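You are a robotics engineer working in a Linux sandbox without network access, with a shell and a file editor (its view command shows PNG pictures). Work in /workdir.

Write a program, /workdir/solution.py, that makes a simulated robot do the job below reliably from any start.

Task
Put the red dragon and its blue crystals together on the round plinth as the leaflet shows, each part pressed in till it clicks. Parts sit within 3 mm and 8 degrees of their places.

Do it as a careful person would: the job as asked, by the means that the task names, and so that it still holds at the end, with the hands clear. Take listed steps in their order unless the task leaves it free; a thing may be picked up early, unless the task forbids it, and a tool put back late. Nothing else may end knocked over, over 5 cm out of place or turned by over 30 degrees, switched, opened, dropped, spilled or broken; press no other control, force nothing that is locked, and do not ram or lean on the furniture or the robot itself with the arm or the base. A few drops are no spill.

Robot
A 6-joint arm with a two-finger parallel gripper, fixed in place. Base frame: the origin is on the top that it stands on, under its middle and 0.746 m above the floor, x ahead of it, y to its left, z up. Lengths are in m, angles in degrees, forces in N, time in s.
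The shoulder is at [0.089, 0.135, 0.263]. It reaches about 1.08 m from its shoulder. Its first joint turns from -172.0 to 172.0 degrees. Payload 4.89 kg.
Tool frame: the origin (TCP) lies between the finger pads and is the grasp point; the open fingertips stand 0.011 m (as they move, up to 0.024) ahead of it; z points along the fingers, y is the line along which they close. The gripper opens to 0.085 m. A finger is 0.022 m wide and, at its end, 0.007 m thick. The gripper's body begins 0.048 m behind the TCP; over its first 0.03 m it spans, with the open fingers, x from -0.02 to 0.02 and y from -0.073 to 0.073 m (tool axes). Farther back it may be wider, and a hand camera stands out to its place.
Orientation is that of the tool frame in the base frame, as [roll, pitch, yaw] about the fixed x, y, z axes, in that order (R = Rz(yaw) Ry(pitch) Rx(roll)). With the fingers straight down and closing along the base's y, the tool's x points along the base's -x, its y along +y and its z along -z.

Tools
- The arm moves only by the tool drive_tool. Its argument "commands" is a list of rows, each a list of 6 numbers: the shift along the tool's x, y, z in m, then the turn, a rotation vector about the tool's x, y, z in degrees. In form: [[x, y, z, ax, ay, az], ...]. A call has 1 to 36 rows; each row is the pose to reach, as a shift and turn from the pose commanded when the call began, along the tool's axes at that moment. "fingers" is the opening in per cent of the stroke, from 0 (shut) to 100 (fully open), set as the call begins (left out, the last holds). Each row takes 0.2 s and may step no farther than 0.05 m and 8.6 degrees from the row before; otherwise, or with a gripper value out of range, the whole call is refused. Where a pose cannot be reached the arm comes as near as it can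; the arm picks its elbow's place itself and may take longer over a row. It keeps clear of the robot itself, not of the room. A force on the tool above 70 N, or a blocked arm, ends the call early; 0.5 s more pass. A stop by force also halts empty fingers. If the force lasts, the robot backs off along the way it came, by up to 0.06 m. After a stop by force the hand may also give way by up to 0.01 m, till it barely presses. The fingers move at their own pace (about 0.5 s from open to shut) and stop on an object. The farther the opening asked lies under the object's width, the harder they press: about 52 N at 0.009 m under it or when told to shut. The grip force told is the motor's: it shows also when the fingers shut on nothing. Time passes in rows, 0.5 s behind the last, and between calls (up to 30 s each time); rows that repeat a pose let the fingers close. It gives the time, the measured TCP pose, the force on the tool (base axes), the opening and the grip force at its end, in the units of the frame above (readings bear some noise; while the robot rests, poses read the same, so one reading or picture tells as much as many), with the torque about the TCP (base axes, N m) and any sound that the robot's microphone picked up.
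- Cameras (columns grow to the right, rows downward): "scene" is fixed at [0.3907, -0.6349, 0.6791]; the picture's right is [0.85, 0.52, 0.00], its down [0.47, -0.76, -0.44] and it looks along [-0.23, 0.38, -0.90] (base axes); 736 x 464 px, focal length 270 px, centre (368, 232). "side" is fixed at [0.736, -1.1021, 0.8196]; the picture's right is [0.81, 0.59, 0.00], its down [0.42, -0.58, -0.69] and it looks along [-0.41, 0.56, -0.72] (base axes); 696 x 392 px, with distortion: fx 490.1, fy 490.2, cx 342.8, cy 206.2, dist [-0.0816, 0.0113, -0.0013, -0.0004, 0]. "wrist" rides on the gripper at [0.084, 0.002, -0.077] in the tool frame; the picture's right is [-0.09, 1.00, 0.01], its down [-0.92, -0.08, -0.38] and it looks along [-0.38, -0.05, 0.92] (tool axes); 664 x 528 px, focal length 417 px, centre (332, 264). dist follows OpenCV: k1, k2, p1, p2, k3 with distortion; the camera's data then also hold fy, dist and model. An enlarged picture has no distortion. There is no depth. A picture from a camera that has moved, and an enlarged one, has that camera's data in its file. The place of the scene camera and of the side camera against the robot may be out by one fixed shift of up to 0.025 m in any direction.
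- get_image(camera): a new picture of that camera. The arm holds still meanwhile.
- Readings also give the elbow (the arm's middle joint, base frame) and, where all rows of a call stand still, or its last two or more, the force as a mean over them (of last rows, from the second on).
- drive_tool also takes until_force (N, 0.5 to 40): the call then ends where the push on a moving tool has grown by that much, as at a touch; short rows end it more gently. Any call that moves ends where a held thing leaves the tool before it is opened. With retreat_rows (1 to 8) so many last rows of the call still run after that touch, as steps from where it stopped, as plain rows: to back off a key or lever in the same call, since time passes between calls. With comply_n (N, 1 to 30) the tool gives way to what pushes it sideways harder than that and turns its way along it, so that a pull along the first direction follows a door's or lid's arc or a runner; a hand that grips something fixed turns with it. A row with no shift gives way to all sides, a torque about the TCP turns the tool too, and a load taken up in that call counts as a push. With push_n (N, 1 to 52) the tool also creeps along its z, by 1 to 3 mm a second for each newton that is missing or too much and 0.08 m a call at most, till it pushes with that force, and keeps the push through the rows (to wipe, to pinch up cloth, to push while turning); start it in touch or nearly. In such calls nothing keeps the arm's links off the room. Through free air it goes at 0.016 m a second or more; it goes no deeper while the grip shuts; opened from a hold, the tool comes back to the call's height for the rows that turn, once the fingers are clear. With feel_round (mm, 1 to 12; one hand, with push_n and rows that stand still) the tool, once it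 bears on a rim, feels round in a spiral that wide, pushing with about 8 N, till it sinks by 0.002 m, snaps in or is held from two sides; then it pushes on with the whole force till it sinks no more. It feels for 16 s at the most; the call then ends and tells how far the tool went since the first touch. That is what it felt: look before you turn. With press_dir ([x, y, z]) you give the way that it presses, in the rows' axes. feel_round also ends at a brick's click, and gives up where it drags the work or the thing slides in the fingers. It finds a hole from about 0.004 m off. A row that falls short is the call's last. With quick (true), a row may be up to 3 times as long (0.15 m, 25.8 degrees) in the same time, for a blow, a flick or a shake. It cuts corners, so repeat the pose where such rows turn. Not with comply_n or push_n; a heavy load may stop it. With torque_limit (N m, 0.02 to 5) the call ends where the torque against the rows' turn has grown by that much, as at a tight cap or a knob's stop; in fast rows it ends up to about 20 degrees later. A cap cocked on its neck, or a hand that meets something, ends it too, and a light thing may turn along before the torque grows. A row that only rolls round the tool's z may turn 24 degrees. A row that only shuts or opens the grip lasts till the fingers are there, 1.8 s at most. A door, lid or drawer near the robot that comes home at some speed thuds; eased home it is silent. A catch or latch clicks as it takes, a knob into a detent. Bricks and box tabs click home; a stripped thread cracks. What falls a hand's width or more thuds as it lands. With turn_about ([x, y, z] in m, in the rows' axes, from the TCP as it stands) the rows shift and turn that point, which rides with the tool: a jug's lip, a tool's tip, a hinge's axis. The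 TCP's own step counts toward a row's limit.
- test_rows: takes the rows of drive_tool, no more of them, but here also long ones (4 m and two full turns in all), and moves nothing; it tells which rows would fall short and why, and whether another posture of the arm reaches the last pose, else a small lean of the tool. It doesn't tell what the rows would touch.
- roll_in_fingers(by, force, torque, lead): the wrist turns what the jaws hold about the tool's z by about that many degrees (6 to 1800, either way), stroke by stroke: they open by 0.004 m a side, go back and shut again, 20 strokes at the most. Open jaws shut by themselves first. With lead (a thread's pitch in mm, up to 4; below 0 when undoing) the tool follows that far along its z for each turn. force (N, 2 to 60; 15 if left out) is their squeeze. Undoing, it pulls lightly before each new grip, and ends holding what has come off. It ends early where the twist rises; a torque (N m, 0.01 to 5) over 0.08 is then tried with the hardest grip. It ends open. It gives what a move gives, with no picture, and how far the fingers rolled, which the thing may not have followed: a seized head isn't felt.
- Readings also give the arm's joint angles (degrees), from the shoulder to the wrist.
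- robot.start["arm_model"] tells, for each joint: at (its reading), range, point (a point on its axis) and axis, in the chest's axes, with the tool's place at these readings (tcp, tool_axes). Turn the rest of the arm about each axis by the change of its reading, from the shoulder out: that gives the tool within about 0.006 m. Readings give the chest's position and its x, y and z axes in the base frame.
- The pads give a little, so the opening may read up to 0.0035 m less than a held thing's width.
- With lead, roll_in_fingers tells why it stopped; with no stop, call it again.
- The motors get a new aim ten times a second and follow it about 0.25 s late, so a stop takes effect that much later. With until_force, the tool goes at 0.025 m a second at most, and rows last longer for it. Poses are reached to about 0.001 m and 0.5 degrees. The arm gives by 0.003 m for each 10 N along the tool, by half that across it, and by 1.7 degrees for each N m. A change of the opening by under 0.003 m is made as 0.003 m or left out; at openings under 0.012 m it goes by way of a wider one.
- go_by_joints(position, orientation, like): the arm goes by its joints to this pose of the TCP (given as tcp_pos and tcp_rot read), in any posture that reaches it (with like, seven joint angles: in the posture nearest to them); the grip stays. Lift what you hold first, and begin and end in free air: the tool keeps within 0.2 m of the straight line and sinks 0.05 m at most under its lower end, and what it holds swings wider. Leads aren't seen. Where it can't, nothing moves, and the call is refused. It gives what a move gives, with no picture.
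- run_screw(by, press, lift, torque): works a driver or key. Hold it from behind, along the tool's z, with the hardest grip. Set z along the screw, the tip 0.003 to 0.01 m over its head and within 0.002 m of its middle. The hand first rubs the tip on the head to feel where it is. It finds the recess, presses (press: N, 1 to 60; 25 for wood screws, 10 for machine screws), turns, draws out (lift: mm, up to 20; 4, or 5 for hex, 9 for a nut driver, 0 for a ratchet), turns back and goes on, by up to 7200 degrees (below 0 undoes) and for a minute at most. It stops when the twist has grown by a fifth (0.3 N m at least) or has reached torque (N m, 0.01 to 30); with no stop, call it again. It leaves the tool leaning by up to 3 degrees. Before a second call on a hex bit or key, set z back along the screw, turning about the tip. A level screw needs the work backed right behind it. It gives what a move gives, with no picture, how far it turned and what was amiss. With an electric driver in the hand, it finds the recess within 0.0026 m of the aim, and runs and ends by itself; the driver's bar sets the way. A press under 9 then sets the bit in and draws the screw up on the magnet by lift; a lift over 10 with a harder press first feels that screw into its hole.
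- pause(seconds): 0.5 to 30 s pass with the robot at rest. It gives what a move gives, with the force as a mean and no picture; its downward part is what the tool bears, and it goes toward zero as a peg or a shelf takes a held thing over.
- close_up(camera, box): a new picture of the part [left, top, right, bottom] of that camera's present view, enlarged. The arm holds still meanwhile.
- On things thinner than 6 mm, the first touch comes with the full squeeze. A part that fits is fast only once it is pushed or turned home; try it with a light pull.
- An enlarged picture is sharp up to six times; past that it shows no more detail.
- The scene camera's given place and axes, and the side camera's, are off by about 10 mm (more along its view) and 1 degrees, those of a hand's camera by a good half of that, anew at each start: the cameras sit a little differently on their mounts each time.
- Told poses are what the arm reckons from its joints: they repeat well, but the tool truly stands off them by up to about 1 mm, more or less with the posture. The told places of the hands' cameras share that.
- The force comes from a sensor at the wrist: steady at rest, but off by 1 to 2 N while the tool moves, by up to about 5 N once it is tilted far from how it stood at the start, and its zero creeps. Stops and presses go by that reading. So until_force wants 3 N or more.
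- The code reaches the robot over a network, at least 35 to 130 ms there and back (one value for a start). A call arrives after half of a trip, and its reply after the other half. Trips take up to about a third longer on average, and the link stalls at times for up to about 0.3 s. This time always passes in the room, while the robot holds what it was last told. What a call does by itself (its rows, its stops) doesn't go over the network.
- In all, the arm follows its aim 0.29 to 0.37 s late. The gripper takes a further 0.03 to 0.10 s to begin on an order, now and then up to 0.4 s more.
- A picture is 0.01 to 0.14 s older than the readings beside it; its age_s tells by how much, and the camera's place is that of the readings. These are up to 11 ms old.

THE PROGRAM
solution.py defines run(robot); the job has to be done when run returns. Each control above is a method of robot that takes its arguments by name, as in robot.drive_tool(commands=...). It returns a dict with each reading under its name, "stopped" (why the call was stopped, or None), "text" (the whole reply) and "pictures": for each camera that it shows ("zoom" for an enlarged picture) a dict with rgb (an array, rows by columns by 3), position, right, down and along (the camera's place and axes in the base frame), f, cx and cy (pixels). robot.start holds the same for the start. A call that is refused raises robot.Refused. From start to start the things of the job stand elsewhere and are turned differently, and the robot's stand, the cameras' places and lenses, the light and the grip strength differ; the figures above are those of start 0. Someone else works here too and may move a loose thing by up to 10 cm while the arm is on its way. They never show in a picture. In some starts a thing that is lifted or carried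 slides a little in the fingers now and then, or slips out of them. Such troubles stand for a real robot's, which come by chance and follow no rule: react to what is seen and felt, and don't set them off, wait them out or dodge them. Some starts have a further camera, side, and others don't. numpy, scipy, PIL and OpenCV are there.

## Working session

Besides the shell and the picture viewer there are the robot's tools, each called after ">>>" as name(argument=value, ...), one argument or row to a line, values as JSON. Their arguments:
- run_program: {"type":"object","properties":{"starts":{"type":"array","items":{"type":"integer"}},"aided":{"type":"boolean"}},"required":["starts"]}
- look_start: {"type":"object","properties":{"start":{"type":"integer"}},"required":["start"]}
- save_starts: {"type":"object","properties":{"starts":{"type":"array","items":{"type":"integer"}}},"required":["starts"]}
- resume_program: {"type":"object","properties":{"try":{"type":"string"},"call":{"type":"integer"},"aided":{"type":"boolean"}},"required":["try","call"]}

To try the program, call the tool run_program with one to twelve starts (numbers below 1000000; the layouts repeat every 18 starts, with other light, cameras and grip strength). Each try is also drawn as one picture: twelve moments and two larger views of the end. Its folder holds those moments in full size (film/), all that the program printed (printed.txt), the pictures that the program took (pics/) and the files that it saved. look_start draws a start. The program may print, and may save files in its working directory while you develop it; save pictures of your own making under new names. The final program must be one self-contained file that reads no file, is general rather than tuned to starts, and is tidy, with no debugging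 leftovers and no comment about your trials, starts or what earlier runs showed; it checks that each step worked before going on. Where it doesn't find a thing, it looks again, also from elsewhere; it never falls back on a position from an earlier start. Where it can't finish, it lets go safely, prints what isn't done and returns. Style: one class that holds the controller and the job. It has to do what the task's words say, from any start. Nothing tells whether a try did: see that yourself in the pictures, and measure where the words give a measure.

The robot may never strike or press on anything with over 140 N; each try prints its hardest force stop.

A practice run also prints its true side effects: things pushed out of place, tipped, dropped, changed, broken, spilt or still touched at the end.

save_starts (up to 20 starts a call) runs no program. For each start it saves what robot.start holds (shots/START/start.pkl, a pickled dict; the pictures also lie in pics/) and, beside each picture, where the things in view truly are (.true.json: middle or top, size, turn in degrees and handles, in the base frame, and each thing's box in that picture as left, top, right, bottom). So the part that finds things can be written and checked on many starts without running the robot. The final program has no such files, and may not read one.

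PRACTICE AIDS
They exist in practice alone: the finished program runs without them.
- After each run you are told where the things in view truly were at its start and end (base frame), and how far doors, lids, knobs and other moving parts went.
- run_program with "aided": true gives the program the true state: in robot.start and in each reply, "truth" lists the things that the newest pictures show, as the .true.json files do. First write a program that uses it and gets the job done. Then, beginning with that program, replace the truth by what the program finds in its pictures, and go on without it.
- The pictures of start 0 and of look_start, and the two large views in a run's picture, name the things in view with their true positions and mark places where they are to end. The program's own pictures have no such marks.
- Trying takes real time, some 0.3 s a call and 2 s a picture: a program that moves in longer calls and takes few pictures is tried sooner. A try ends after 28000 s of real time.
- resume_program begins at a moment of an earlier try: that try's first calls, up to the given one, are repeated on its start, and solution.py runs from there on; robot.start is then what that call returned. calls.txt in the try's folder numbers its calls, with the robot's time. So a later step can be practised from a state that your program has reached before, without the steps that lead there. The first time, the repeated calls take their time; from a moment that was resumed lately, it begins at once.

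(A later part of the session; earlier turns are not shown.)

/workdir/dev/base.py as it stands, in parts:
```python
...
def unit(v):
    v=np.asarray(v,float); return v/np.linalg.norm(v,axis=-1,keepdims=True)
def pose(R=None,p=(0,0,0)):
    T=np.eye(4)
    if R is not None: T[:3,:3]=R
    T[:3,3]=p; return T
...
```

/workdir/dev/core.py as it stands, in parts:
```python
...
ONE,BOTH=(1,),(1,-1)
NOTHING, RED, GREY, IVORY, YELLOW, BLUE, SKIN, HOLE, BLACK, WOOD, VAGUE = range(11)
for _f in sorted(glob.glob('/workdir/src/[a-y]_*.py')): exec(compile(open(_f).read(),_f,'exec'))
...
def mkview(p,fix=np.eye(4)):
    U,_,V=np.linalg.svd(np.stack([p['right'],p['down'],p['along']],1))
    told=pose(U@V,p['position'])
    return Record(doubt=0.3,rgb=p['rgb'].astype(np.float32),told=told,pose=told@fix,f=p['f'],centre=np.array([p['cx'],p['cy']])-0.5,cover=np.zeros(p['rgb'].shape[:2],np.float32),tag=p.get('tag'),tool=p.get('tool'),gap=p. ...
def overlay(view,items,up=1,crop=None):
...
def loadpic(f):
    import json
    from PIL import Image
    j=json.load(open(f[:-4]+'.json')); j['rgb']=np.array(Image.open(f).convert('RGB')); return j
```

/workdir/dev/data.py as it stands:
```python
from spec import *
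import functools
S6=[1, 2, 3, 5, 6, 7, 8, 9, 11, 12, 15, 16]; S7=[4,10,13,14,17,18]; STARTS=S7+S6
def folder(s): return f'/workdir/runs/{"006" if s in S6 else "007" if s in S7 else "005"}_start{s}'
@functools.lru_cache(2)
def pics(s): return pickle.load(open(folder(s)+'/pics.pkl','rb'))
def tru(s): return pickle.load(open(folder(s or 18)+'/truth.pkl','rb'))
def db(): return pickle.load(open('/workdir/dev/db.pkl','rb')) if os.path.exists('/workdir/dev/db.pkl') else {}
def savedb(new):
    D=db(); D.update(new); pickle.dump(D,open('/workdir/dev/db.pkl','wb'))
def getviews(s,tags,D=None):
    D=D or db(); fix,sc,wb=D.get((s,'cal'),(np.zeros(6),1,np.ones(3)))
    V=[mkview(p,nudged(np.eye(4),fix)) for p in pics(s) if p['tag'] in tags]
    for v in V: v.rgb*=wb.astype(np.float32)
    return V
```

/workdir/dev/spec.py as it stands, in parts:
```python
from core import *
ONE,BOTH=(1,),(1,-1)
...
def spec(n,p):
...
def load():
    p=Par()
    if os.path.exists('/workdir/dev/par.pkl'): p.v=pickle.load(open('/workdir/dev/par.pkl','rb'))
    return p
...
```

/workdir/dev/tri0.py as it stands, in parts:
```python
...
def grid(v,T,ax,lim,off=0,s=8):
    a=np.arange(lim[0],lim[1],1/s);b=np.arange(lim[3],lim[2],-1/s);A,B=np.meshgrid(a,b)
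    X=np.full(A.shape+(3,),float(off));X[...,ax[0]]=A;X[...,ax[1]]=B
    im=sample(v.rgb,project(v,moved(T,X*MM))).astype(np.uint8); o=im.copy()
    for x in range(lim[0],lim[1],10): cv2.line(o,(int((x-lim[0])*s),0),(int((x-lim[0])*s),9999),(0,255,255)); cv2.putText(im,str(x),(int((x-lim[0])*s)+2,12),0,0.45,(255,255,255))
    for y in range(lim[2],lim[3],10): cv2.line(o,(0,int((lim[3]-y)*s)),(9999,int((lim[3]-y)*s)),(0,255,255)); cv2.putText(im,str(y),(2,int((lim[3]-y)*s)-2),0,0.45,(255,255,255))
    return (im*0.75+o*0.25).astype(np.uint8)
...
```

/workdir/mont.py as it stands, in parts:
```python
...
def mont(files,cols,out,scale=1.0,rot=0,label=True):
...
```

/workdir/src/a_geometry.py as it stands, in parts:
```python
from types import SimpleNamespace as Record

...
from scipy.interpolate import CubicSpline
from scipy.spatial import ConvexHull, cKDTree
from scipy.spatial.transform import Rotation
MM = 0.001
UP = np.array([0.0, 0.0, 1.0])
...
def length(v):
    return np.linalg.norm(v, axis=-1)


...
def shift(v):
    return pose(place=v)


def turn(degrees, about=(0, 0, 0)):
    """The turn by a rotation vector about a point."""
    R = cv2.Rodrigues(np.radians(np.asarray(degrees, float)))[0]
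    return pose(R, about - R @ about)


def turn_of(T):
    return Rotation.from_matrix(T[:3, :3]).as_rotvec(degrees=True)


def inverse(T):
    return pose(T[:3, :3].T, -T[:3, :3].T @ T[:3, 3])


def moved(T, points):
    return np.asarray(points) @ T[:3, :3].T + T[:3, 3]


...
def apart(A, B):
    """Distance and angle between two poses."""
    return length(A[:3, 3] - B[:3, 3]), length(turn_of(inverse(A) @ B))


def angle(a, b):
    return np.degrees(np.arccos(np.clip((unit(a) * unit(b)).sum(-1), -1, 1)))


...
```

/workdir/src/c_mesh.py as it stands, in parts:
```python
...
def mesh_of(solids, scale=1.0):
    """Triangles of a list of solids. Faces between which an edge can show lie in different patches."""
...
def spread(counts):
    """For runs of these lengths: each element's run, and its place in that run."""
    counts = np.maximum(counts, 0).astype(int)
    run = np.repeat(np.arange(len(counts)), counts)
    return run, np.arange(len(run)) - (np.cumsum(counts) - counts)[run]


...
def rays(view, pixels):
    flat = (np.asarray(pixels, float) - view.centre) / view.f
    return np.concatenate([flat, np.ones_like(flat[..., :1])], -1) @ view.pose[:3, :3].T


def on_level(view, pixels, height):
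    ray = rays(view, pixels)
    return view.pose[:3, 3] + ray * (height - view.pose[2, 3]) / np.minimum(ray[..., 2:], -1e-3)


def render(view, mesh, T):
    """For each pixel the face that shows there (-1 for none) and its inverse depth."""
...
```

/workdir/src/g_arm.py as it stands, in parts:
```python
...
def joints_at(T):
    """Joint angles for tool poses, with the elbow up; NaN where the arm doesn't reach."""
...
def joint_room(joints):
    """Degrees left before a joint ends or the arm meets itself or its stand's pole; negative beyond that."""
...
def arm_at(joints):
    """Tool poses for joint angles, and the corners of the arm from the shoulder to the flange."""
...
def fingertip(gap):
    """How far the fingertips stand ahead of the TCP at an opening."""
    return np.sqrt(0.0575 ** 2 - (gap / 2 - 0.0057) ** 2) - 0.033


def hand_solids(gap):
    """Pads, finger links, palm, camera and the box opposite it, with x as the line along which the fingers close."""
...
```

View /workdir/v/a.png

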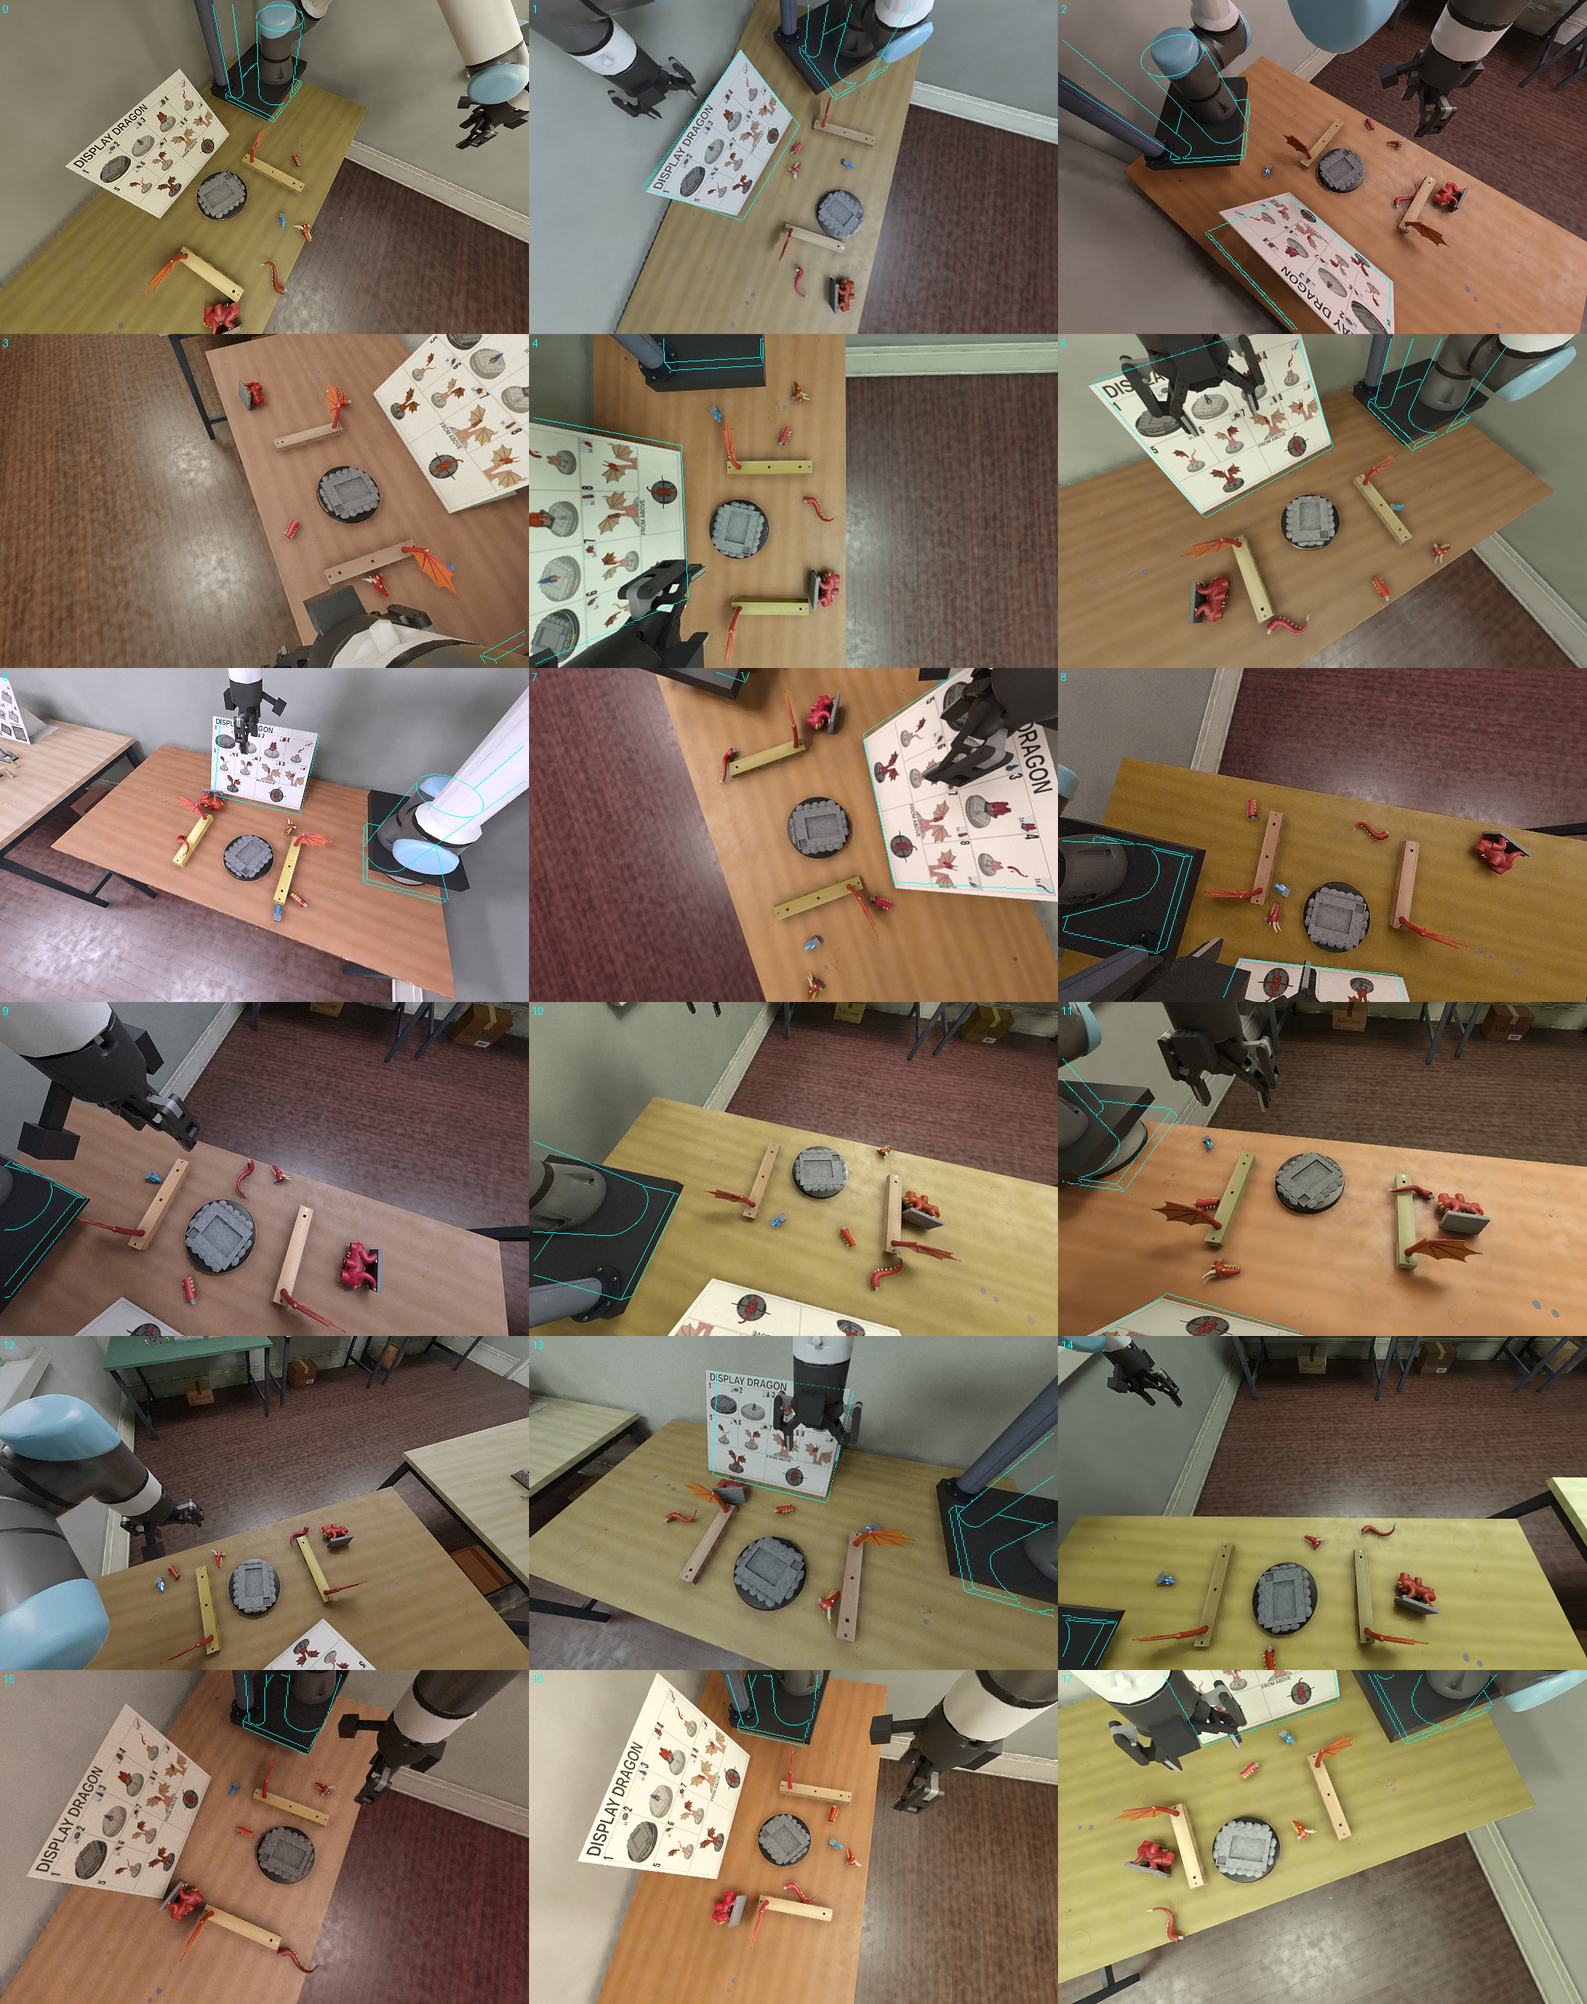

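```bash
cd /workdir/dev && cat > t10.py <<'E'
from data import *
import base
from scipy.optimize import least_squares
# clicks in the montage (scale .72, tile 529x334)
def tri(cl):
    A=np.zeros((3,3));b=np.zeros(3)
    for s,(x,y) in cl.items():
        v=mkview(loadpic(f'/workdir/shots/{s}/pics/000_scene.png')); u=np.array([x-529*(s%3),y-334*(s//3)])/0.72
        r=unit(rays(v,u)); M=np.eye(3)-np.outer(r,r); A+=M;b+=M@v.pose[:3,3]
    return np.linalg.solve(A,b)
print('corner +x-y',tri({0:(268,117),1:(836,92),2:(1247,160),4:(765,372),5:(1413,447),8:(1204,849),9:(89,1198),10:(681,1183),14:(1123,1611),15:(309,1752),16:(812,1744),17:(1404,1741)}))
print('pole foot',tri({0:(223,86),1:(793,42),2:(1160,160),4:(655,370),5:(1372,392),10:(612,1281),13:(1462,1487),15:(247,1718),16:(741,1726)}))
print('corner +x+y',tri({0:(307,64),2:(1246,82),5:(1487,418),6:(364,866),13:(1492,1584),17:(1492,1710)}))
ims=[]
st=mesh_of([('block',BLACK,ONE,[[0,0,30,150,150],[0,0,60,150,150]]),('disc',BLACK,ONE,[[-110,-130,0,25],[-110,-130,600,25]]),('disc',BLACK,ONE,[[60,0,0,75],[60,0,330,75]])])
for s in [18,13,17,10]:
    V=getviews(s,['over']); v=max(V,key=lambda v:(render(v,st,np.eye(4))[0]>=0).sum()); ims.append(overlay(v,[(st,np.eye(4))]))
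ims+=['/workdir/runs/016_start18/film/00_67s.png','/workdir/start0/pics/000_side.png']
mont(ims,3,'../v/a.png',0.7)
E
python3 t10.py
```

```text
corner +x-y [ 0.1496 -0.1755  0.0549]
pole foot [ 0.1201 -0.3706  0.3817]
corner +x+y [0.1698 0.084  0.1604]
```

View /workdir/v/a.png

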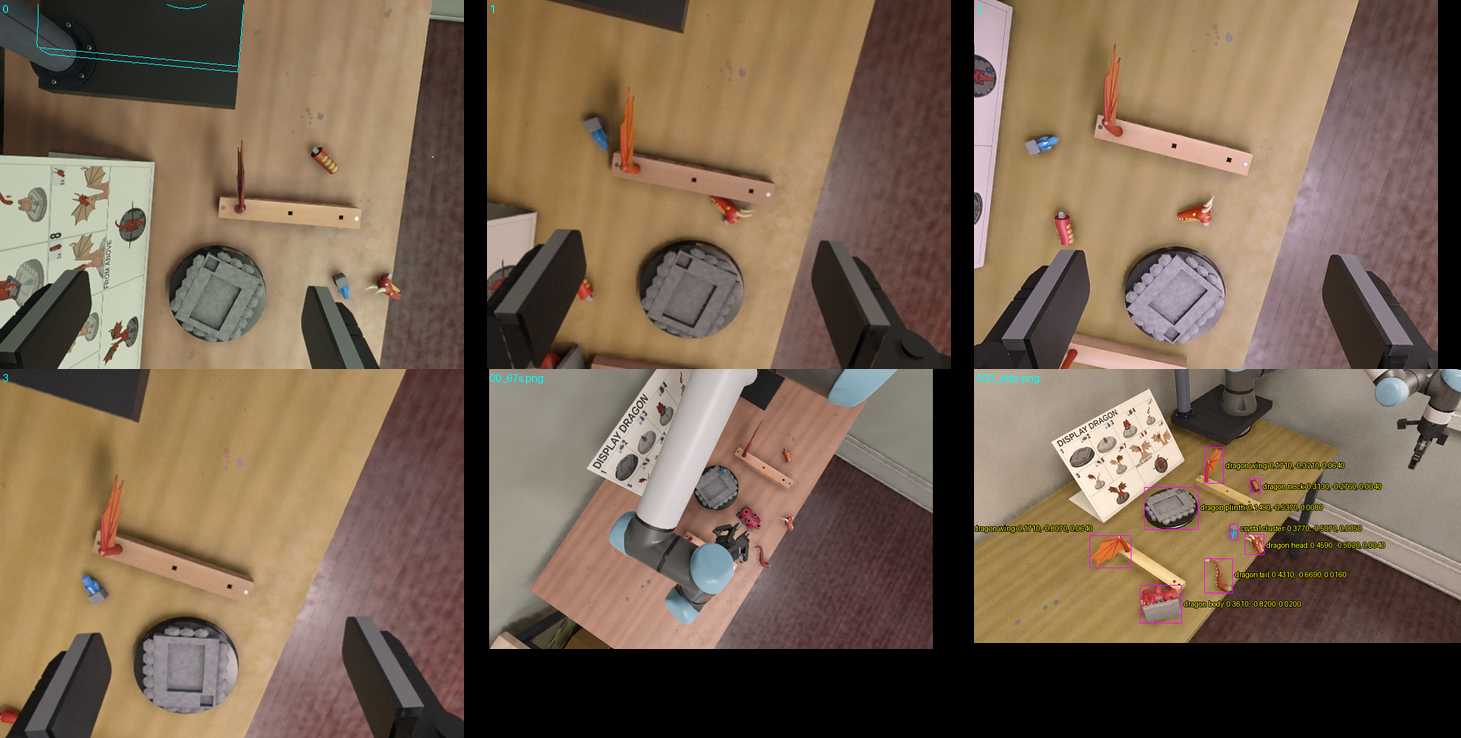

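```bash
cd /workdir/dev && cat > t10.py <<'E'
from data import *
st=mesh_of([('block',BLACK,ONE,[[0,0,30,150,150],[0,0,60,150,150]]),('disc',BLACK,ONE,[[-110,-130,0,25],[-110,-130,600,25]]),('disc',BLACK,ONE,[[60,0,0,75],[60,0,330,75]])])
for s,us in {18:[(235,108),(40,90),(66,55)],13:[(197,31)],10:[(140,52)]}.items():
    V=getviews(s,['over']); v=max(V,key=lambda v:(render(v,st,np.eye(4))[0]>=0).sum())
    for z in (0.07,0.1): print(s,z,on_level(v,np.array(us)/0.7,z))
for s,us in {0:[(307,64),(223,86),(259,44)],2:[(1246,82),(1160,160)],5:[(1487,418),(1372,392)],6:[(364,866),(470,890),(369,790)]}.items():
    v=mkview(loadpic(f'/workdir/shots/{s}/pics/000_scene.png')); print(s,on_level(v,(np.array(us)-[529*(s%3),334*(s//3)])/.72,0.1))
E
python3 t10.py
```

```text
18 0.07 [[ 0.1505 -0.2133  0.07  ]
 [-0.1371 -0.2129  0.07  ]
 [-0.101  -0.1598  0.07  ]]
18 0.1 [[ 0.1502 -0.2183  0.1   ]
 [-0.1179 -0.2179  0.1   ]
 [-0.0843 -0.1684  0.1   ]]
13 0.07 [[ 0.1515 -0.2129  0.07  ]]
13 0.1 [[ 0.1552 -0.219   0.1   ]]
10 0.07 [[ 0.1515 -0.2144  0.07  ]]
10 0.1 [[ 0.1595 -0.2158  0.1   ]]
0 [[ 0.1339  0.1488  0.1   ]
 [-0.1046 -0.1607  0.1   ]
 [-0.1284  0.1593  0.1   ]]
2 [[ 0.1506  0.1398  0.1   ]
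 [-0.0967 -0.1743  0.1   ]]
5 [[ 0.2022  0.045   0.1   ]
 [-0.0751 -0.1799  0.1   ]]
6 [[ 0.1737  0.1287  0.1   ]
 [-0.1326  0.1223  0.1   ]
 [ 0.1563 -0.2372  0.1   ]]
```

```bash
cd /workdir && cat > src/h_room.py <<'E'
# ---------------------------------------------------------------- keeping clear of things

def thinned(points, step):
    return points[np.unique(np.floor(points / step) @ [1, 1e4, 1e8], return_index=True)[1]]


def surface(mesh, step):
    """Points all over a mesh, about a step apart."""
    corners = mesh.points[mesh.faces]
    areas = length(np.cross(corners[:, 1] - corners[:, 0], corners[:, 2] - corners[:, 0])) / 2
    face = spread(np.ceil(2 * areas / step ** 2))[0]
    shares = np.random.default_rng(2).dirichlet((0.7, 0.7, 0.7), len(face))
    return thinned(np.r_[mesh.points, np.einsum("nk,nkd->nd", shares, corners[face])], step)


@cache
def hand_balls(gap):
    """Balls (x, y, z, radius) that fill the hand at an opening."""
    x, z = gap / 2 / MM, fingertip(gap) / MM
    rim = [(y, z - 1) for y in range(-10, 11, 5)] + [(y, z - back) for y in (-10, 10) for back in (6, 12, 20, 30)]
    balls = [[side * (x + out), y, ahead, 1] for side in BOTH for out in (1, 6.5) for y, ahead in rim]
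    counts = (5, 4), (6, 2), (5, 4), (4, 2), (3, 2), (2, 3), (4, 1), (3, 1), (5, 1), (3, 2)
    for piece, ((kind, _, sides, rows), (along, across)) in enumerate(zip(hand_solids(gap), counts)):
        stations = (np.arange(along) + 0.5) / along * (len(rows) - 1)
        for row in np.array([np.interp(stations, range(len(rows)), column) for column in np.transpose(rows)]).T:
            radius = min(row[3:])
            balls += [[side * (row[0] + k * (row[3] - radius)), row[1] + k * (row[-1] - radius), row[2],
                       radius * (1.25 if piece > 2 and kind != "disc" else 1)]
                      for side in sides for k in np.linspace(-1, 1, across)]
    return np.array(balls)[:, [1, 0, 2, 3]] * [-MM, MM, MM, MM]


def arm_balls(joints):
    corners = arm_at(joints)[1]
    aside, link = unit(corners[:, 4] - corners[:, 3]), unit(corners[:, 5] - corners[:, 4])
    centres = [corners[:, int(k)] * (1 - k % 1) + corners[:, int(k) + 1] * (k % 1)
               for k in (0.6, 0.8, 1, 1.5, 2, 2.2, 2.4, 2.6, 2.8, 3, 3.5, 4, 4.5, 5, 5.8)]
    centres = np.stack(centres + [corners[:, 3] - 0.02 * aside, corners[:, 4] - 0.02 * link], 1)
    return np.concatenate([centres, np.full_like(centres[..., :1], 0.068)], -1)


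def distance_to(tree, balls, most):
    """For each set of balls, how far it is from a tree's points, up to most."""
    sizes, least = np.digitize(balls[:1, :, 3].ravel(), (4 * MM, 12 * MM, 30 * MM)), np.full(len(balls), most)
    for size in np.unique(sizes)[::-1]:
        free = least > -most
        some = balls[free][:, sizes == size]
        if some.size:
            far = tree.query(some[..., :3], distance_upper_bound=some[..., 3].max() + most)[0] - some[..., 3]
            least[free] = np.minimum(least[free], far.min(1))
    return least


def carried(T, balls):
    centres = balls[..., :3] @ T[:, :3, :3].transpose(0, 2, 1) + T[:, None, :3, 3]
    return np.concatenate([centres, balls[..., 3:] + 0 * centres[..., :1]], -1)


def clearance(room, T, balls, most=0.015, floor=0.0):
    """For tool poses, how far the arm and the balls that ride with the tool are from everything; -1 out of reach."""
    joints, clear = joints_at(T), np.full(len(T), -1.0)
    reached = joint_room(joints) > 0
    balls = np.concatenate([carried(T, balls)[reached], arm_balls(joints[reached])], 1)
    above = (balls[..., 2] - balls[..., 3]).min(1) - room.table - (floor + 0 * clear)[reached]
    before = ((room.wall[:3, 3] - balls[..., :3]) @ room.wall[:3, 1] - balls[..., 3]).min(1)
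    clear[reached] = np.min([above, before, distance_to(room.tree, balls, most)], 0)
    return clear


def straight(A, B, step):
    """Tool poses from just after A to B."""
    distance, turned = apart(A, B)
    count = int(max(distance / step, turned / 7)) + 1
    return [shift((B[:3, 3] - A[:3, 3]) * k) @ A @ turn(turn_of(inverse(A) @ B) * k)
            for k in np.arange(1, count + 1) / count]


def sweep(A, B):
    """Close tool poses from A to B: the TCP goes straight and the hand turns as evenly moving joints would turn it."""
    a, b = joints_at(A), joints_at(B)
    turns = Rotation.from_matrix(arm_at(np.linspace(a, b, 21))[0][:, :3, :3])
    count = int(max(apart(A, B)[0] / 0.013, np.degrees((turns[1:] * turns[:-1].inv()).magnitude().max()) * 8)) + 2
    T = arm_at(np.linspace(a, b, count))[0]
    T[:, :3, 3] = np.linspace(A[:3, 3], B[:3, 3], count)
    return T


def route(room, start, goal, balls):
    """Sweeps that lead clear of everything from start to goal, or None."""
    ends, rng = np.array([start, goal]), np.random.default_rng(3)
    if np.isnan(joints_at(ends)).any():
        return None
    at_ends = clearance(room, ends, balls)
    at_ends -= 0.3 * abs(at_ends) + 0.5 * MM

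    def free(T):
        away = T[:, None, :3, 3] - ends[:, :3, 3]
        turned = length((T[:, None, :3, :3] - ends[:, :3, :3]).reshape(-1, 2, 9))
        needed = np.minimum((at_ends + 0.1 * np.maximum(length(away) - 0.04, 0) + 0.01 * turned).min(1), 0.012)
        return clearance(room, T, balls, floor=np.clip(length(away[..., :2]).min(1) - 0.04, 0, 0.06)) >= needed

    stops = [shift(UP * rise) @ T @ shift(-UP * back) for T in (start, goal) for back in (0, 0.04, 0.08)
             for rise in (0, 0.03, 0.06, 0.1, 0.15, 0.2, 0.3) if rise or back]
    direct = sweep(start, goal)
    for share, size in zip(rng.uniform(-0.4, 1.4, 90).clip(0, 1), rng.random(90)):
        T = direct[round(share * (len(direct) - 1))]
        stops.append(shift((rng.normal(size=3) * 0.1 + 0.25 * UP * rng.random()) * size) @ T
                     @ turn(rng.normal(size=3) * 20 * size * (0 < share < 1)))
    stops = np.r_[ends, np.array(stops)[free(np.array(stops)) & (joint_room(joints_at(np.array(stops))) > 0)]]
    joints = joints_at(stops)
    costs = length(stops[:, None, :3, 3] - stops[:, :3, 3]) + length(joints[:, None] - joints) * MM + 0.04
    tested = {}
    while len(tested) < 400:
        before = dijkstra(costs, indices=1, return_predecessors=True)[1]
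        if before[0] < 0:
            break
        a, sweeps = 0, []
        while a != 1:
            b = before[a]
            if (a, b) not in tested:
                T = tested[a, b] = sweep(stops[a], stops[b])
                if not (free(T[::5]).all() and free(T).all() and abs(np.diff(joints_at(T), axis=0)).max() < 12):
                    costs[a, b] = costs[b, a] = 0
                    break
            sweeps.append(tested[a, b])
            a = b
        else:
            return sweeps
    return None
E
cat > src/i_grasp.py <<'E'
# ---------------------------------------------------------------- grasps and regrasps

PLAY = 8 * MM
STAND_OFF = 0.035


def round_holds(a, b, width, cost, firm=False):
    """Holds from all sides on the middle of a round limb that runs from a to b."""
    along = unit(np.subtract(b, a))
    across = unit([1, 0, 0] - along * along[0])
    return [(np.add(a, b) / 2, moved(turn(along * k), across), width, cost, firm) for k in range(0, 180, 20)]


# Where a part can be held: middle, closing line, width (mm), cost, and whether the hold can press it home.
PEG_HOLDS = [((0, 0, -5.5), axis, 7.5, 2, False) for axis in ((1, 0, 0), (0, 1, 0))]
HOLDS = {
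    "crystal": [((0, 0, z), axis, 21, cost, True) for axis in ((1, 0, 0), (0, 1, 0)) for z, cost in ((10, 0), (15, 1))],
    "body": [((0, -2.1, 63), (1, 0, 0), 45, 0, True)] + [hold for x in BOTH for hold in (
        ((16 * x, -2.1, 67), (0, 1, 0), 16, 1, False), ((17 * x, -2.1, 35.7), (0, 0, 1), 71.4, 1, False),
        ((24 * x, 39, 4.7), (0, 0, 1), 9.5, 4, False))],
    "tail": round_holds((0, 0, 2), (0, 1, 12), 20.5, 0, True) + round_holds((0.5, 9, 20), (1, 21, 23.3), 16.4, 0.5)
            + round_holds((1, 21, 23.3), (3.5, 35.6, 23.1), 14.6, 0.5)
            + round_holds((3, 35.6, 23), (9, 49.1, 23.4), 12.6, 1)
            + round_holds((9.2, 49.7, 23), (21.4, 62.4, 29.2), 10.4, 1.5)
            + round_holds((22.5, 63, 29.5), (36, 67.5, 45), 8, 2.5) + PEG_HOLDS,
    "neck": [((0, -8.3, 38), (1, 0, 0), 19.5, 0, True), ((0, -8.3, 38), (0, 1, 0), 19.5, 0.5, True),
             ((0, -4, 21), (1, 0, 0), 21.3, 0.5, True), ((0, -4.6, 23), (0, 1, 0.3), 20.3, 1, True)] + PEG_HOLDS,
    "head": [((0, -3.5, 14), (1, 0, 0), 25, 0, True), ((0, -18, 14), (0, 1, -0.1), 58.3, 2, False)]
            + round_holds((0, -22, 16), (0, -40, 14.2), 14, 2) + PEG_HOLDS
            + [hold for x in BOTH for hold in round_holds((8.5 * x, 8, 25), (10.4 * x, 16, 32.7), 5.2, 4)],
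}
for wing, x in zip(WINGS, (-1, 1)):
    HOLDS[wing] = [((4.5 * x, 0.8, 39), (0, 1, 0), 12.3, 0, True), ((10 * x, 0, 62), (0, 1, 0), 12.3, 2, False),
                   ((0, 0, 4), (1, 0, 0), 16, 2, False)] + PEG_HOLDS

# Which way is up, in a part's axes, when it rests on a table.
RESTS = {
    "crystal": [(0, 0, 1), (1, 0, 0), (-1, 0, 0), (0, 1, 0), (0, -1, 0)],
    "body": [(0, 0, 1), (0.99, 0, -0.15), (-0.99, 0, -0.15)],
    "tail": [(0.96, -0.26, 0.1), (0.77, -0.1, -0.62)],
    "neck": [(0.99, -0.08, -0.09), (-0.99, -0.08, -0.09), (0, -0.96, -0.29)],
    "head": [(0.94, 0.19, 0.27), (-0.94, 0.19, 0.27), (0.97, 0.18, -0.15), (-0.97, 0.18, -0.15)],
    **{wing: [] for wing in WINGS},
}


def bulk_of(name, scale):
    """Points on a part, without its small trimmings."""
    solids = [solid for solid in SOLIDS[name]
              if solid[1] != YELLOW and not (solid[1] == IVORY and len(solid[3]) == 2)]
    return surface(mesh_of(solids, scale), 1.5 * MM)


@cache
def grasps_of(name, scale):
    """Every way to hold a part: the tool's pose in the part's axes, the width, the cost and the hold's number."""
    tree, found = cKDTree(bulk_of(name, scale)), []
    roll, depth, aside = (grid.ravel() for grid in np.meshgrid(np.radians(np.arange(0, 360, 15)), (2, 4.5, 8, 13),
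                                                               (-8, -4, 0, 4, 8)))
    for number, (middle, axis, width, cost, firm) in enumerate(HOLDS[name]):
        y, width = unit(axis), width * scale * MM
        down = unit(np.cross(y, np.cross(y, [1e-3, 0, 1])))
        z = np.outer(np.cos(roll), down) + np.outer(np.sin(roll), np.cross(y, down))
        T = np.tile(np.eye(4), (len(z), 1, 1))
        T[:, :3, :3] = np.stack([np.cross(y, z), y + 0 * z, z], -1)
        T[:, :3, 3] = (np.multiply(middle, scale) + T[:, :3, 0] * aside[:, None] + z * depth[:, None]) * MM
        T[:, :3, 3] -= z * fingertip(width)
        keep = np.arange(len(T))
        for gap, back, least in ((width, 0, -1.6), (width + PLAY, 0.01, 1), (width + PLAY, 0.025, 1)):
            keep = keep[distance_to(tree, carried(T[keep] @ shift(-back * UP), hand_balls(gap)), 2 * MM) > least * MM]
        cost = cost + 2 * np.exp(1 - np.minimum(depth, 11 - abs(aside)) / 2) + 0.04 * abs(aside) + 0.02 * abs(depth - 9)
        found += [(T[k], width, cost[k], firm, number) for k in keep]
    return Record(**dict(zip(("pose", "width", "cost", "firm", "hold"), map(np.array, zip(*found)))))


def hold_costs(room, place, grips, widths, thorough):
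    """How awkward it is to hold a part at a place in each way; only thorough costs regard what stands around."""
    T = place @ grips
    slack = joint_room(joints_at(T))
    cost = np.where(slack > 3, (angle(T[:, :3, 2], -UP) / 60) ** 3 + 2 * np.exp(-abs(slack) / 8), np.inf)
    cost[T[:, 2, 2] > 0.1] = np.inf
    for width in np.unique(widths):
        some = np.flatnonzero((widths == width) & (cost < np.inf))
        balls = hand_balls(width + PLAY) + [0, 0, fingertip(width) - fingertip(width + PLAY), 0]
        clear = (T[some, 2, :3] @ balls[:, :3].T - balls[:, 3]).min(1) + T[some, 2, 3] - room.table
        for rise, back in ((0, 0), (0, STAND_OFF), (0.025, 0), (0, 0.015), (0.012, 0)) if thorough else ():
            free = clear > MM
            beside = shift(rise * UP) @ T[some[free]] @ shift(-back * UP)
            clear[free] = np.minimum(clear[free], clearance(room, beside, balls, 8 * MM))
        cost[some] += np.where(clear > MM, 2 * np.exp((1 - np.clip(clear / MM, 1, 8)) / 2), np.inf)
    return cost


def plan_moves(room, grasps, start, places, fees, seats, doubts):
    """Find the cheapest chain of grasps and places that takes a part from its start to a seat and presses it home.

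    The first of the places are the seats. Returns each first grasp's total cost and the cost left at each place."""
    first = hold_costs(room, start, grasps.pose, grasps.width, True) + grasps.cost + doubts
    costs = np.array([hold_costs(room, place, grasps.pose, grasps.width, k < seats) for k, place in enumerate(places)],
                     np.float32)
    checked = np.arange(len(places)) < seats
    while True:
        holding = np.where(grasps.firm, costs[:seats].min(0), np.inf)
        target = costs[:seats].argmin(0)
        for _ in range(5):
            taking = costs + (holding + grasps.cost + 3).astype(np.float32)
            left = taking.min(1) + fees
            putting = costs + left[:, None].astype(np.float32)
            target = np.where(putting.min(0) < holding, putting.argmin(0), target)
            holding = np.minimum(holding, putting.min(0))
        chain, grasp = [], (first + holding).argmin()
        while len(chain) < 5 and not (chain and chain[-1] < seats):
            chain.append(target[grasp])
            grasp = taking[chain[-1]].argmin()
        if checked[chain].all() or np.isinf(first + holding).all():
            plan_moves.chain, plan_moves.checked = chain, checked.sum()  #DEV
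            return first + holding, left
        for k in chain:
            if not checked[k]:
                costs[k], checked[k] = hold_costs(room, places[k], grasps.pose, grasps.width, True), True
E
sed -i 's/^from types import SimpleNamespace as Record/from functools import cache\nfrom types import SimpleNamespace as Record/; s/^from scipy.spatial import ConvexHull, cKDTree/from scipy.sparse.csgraph import dijkstra\nfrom scipy.spatial import ConvexHull, cKDTree/' src/a_geometry.py
cat > dev/export.py <<'E'
import os,pickle,numpy as np,textwrap
NAMES='NOTHING, RED, GREY, IVORY, YELLOW, BLUE, SKIN, HOLE, BLACK, WOOD, VAGUE'
exec(NAMES+' = range(11)')
src=open('/workdir/dev/spec.py').read().replace('from core import *','')
exec(src)
p=load(); N=NAMES.split(', ')
def fmt(solids,ind):
    out=[]
    for k,c,s,r in solids:
        rows=['['+',\0'.join(('%.2f'%x if c==HOLE else '%.1f'%x).rstrip('0').rstrip('.').replace('-0','-0') if abs(x)>0.049 else '0' for x in row)+']' for row in r]
        if c==HOLE:
            z=round(r[1][2]-0.02,1); rows=['['+',\0'.join('%g'%x for x in [round(r[0][0],1),round(r[0][1],1),zz,round(r[0][3],1),round(r[0][4],1)])+']' for zz in (z-0.5,z+0.02)]
        line='("%s", %s, %s, [%s]),'%(k,N[c],'BOTH' if len(s)==2 else 'ONE',', '.join(rows))
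        out+=[l.replace('\0',' ') for l in textwrap.wrap(line,120,initial_indent=' '*ind,subsequent_indent=' '*(ind+line.index('[')+1),break_on_hyphens=False)]
    return '\n'.join(out)
t='''# ---------------------------------------------------------------- the kit, in mm at full size

# A solid is a kind, a colour, the sides (x or -x) that it stands on, and cross-sections: x, y, z and half widths.
%s = range(11)
ONE, BOTH = (1,), (1, -1)
WINGS, RACKS = ("right wing", "left wing"), ("right rack", "left rack")
WING = [
%s
]
SOLIDS = {
    "left wing": WING,
    "right wing": [(kind, colour, (-1,), rows) for kind, colour, _, rows in WING],
'''%(NAMES,fmt(spec('wing2',p),4))
for n in ['plinth','crystal','body','tail','neck','head']: t+='    "%s": [\n%s\n    ],\n'%(n,fmt(spec(n,p),8))
t+='}\n'+open('/workdir/dev/shapes_tail.txt').read()
open('/workdir/src/b_shapes.py','w').write(t)
E
cat > dev/shapes_tail.txt <<'E'

# A rack's origin is on the table under its wing; its other holes are free to stand a part in.
RACK_TOP, RACK_ENDS = 24.7, {"right rack": 23, "left rack": 33.3}
RACK_HOLES = {"right rack": (-179,), "left rack": (-89.5, -179)}
for rack in RACKS:
    SOLIDS[rack] = [("block", WOOD, ONE, [[0, -89.5, z, 18, 89.5 + RACK_ENDS[rack]] for z in (0, RACK_TOP)])] + [
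        ("block", HOLE, ONE, [[0, y, RACK_TOP + z, 3.9, 3.9] for z in (-0.5, 0.02)]) for y in RACK_HOLES[rack]]
SOLIDS["leaflet"] = [("block", IVORY, ONE, [[0, 0, 0, 212, 97], [0, 95, 268, 212, 2]])]
SOLIDS["stand"] = [("block", BLACK, ONE, [[6, -32, 0, 146, 183], [6, -32, 100, 146, 183]]),
                   ("disc", BLACK, ONE, [[-100, -160, 100, 30], [-100, -160, 900, 30]]),
                   ("disc", BLACK, ONE, [[60, 0, 100, 80], [60, 0, 340, 70]])]

# The leaflet's steps, with each part's place on the plinth; every part sits with the plinth's axes.
SEATS = {"crystal": (37.7, -51.3, 20.7), "body": (0, 8.4, 20.7), "tail": (0, 43.9, 81.6),
         "right wing": (-14.65, 6.3, 92.1), "left wing": (14.65, 6.3, 92.1), "neck": (0, -23, 96.3),
         "head": (0, -31.4, 142.5)}
E
python3 dev/export.py && wc src/b_shapes.py && sed -n 1,40p src/b_shapes.py
```

```text
 127 1359 9027 src/b_shapes.py
# ---------------------------------------------------------------- the kit, in mm at full size

# A solid is a kind, a colour, the sides (x or -x) that it stands on, and cross-sections: x, y, z and half widths.
NOTHING, RED, GREY, IVORY, YELLOW, BLUE, SKIN, HOLE, BLACK, WOOD, VAGUE = range(11)
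ONE, BOTH = (1,), (1, -1)
WINGS, RACKS = ("right wing", "left wing"), ("right rack", "left rack")
WING = [
    ("block", GREY, ONE, [[0, 0, -10.5, 2.1, 2.1], [0, 0, -8.9, 3.7, 3.7], [0, 0, 0, 3.7, 3.7]]),
    ("stack", RED, ONE, [[0, 0, 0, 8.3], [0.7, 0, 11.1, 7.4]]),
    ("tube", RED, ONE, [[0.2, 0.1, 7, 6.9], [4.1, 0.9, 37, 6.1], [11, -0.1, 66, 5.8]]),
    ("ball", RED, ONE, [[11.9, -0.4, 69.7, 6.4, 6.3, 6.5]]),
    ("cone", IVORY, ONE, [[12.6, 0.6, 71, 3.1], [9.7, -2.8, 82.3, 0.2]]),
    ("tube", RED, ONE, [[11.9, -0.4, 69.7, 3.3], [38.4, 1.8, 88.9, 2.3], [65.7, 4.1, 103.7, 1.1]]),
    ("tube", RED, ONE, [[11.9, -0.4, 69.7, 3.3], [58.8, 4.8, 73.8, 2.3], [109.5, 10.7, 73, 1.2]]),
    ("tube", RED, ONE, [[11.9, -0.4, 69.7, 3.2], [58, 6.9, 51.4, 2.2], [101.9, 14, 29, 1.1]]),
    ("tube", RED, ONE, [[11.9, -0.4, 69.7, 3.3], [34, 4.6, 42.5, 2.2], [56.3, 9.8, 9.6, 1.1]]),
    ("sheet", SKIN, ONE, [[11.9, -0.4, 69.7], [65.7, 4.1, 103.7], [68.6, 5.2, 91], [88.1, 8, 77.1], [89.2, 8, 74.4],
                          [109.5, 10.7, 73], [92.7, 9.9, 60.5], [90.9, 11.3, 43.9], [97.8, 13.1, 33.5], [101.9, 14, 29],
                          [81.8, 11.4, 30.2], [66.4, 9.7, 26.6], [57.6, 9.4, 17.2], [56.3, 9.8, 9.6], [42.9, 7.4, 16.8],
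                          [29.2, 5.1, 20.5], [18, 3.5, 19.7], [3, 1.7, 12.4]]),
]
SOLIDS = {
    "left wing": WING,
    "right wing": [(kind, colour, (-1,), rows) for kind, colour, _, rows in WING],
    "plinth": [
        ("disc", BLACK, ONE, [[0, 0, 0, 89], [0, 0, 1.5, 89], [0, 0, 11.9, 87], [0, 0, 18.3, 87]]),
        ("block", GREY, ONE, [[0, 0, 18.3, 52.3, 65], [0, 0, 27.5, 52.3, 65]]),
        ("block", HOLE, ONE, [[0, 8.4, 27, 30, 44.6], [0, 8.4, 27.52, 30, 44.6]]),
        ("block", HOLE, ONE, [[37.7, -51.3, 27, 11.1, 11.1], [37.7, -51.3, 27.52, 11.1, 11.1]]),
        ("block", VAGUE, BOTH, [[60, 0, 18.3, 11.5, 55], [58, 0, 29, 10, 53]]),
        ("block", VAGUE, ONE, [[0, 71, 18.3, 38, 8], [0, 71, 25.5, 36, 6]]),
        ("block", VAGUE, ONE, [[0, -71, 18.3, 38, 8], [0, -71, 25.5, 36, 6]]),
    ],
    "crystal": [
        ("block", GREY, ONE, [[0, 0, 0, 8.9, 8.9], [0, 0, 1.6, 10.5, 10.5], [0, 0, 16.3, 10.5, 10.5],
                              [0, 0, 17.9, 8.9, 8.9]]),
        ("cone", BLUE, ONE, [[0, 0, 17, 5.6], [0, 0, 44.2, 5.6], [0, 0, 50.3, 0.1]]),
        ("cone", BLUE, BOTH, [[5.1, 0, 17, 3.5], [7.4, 0, 29.7, 3.5], [8, 0, 35.5, 0.1]]),
        ("cone", BLUE, ONE, [[0, 5.1, 17, 3.5], [0, 7.4, 29.7, 3.5], [0, 8, 35.5, 0.1]]),
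        ("cone", BLUE, ONE, [[0, -5.1, 17, 3.5], [0, -7.4, 29.7, 3.5], [0, -8, 35.5, 0.1]]),
```

```bash
cd /workdir/dev && cat > t10.py <<'E'
from data import *
mont([v.rgb.clip(0,255).astype(np.uint8) for s in [4,10,14,1,11,9] for v in (getviews(s,['over'])+getviews(s,['plinth']))[:4]],4,'../v/a.png',0.55)
E
python3 t10.py
```

```text
(no output)
```

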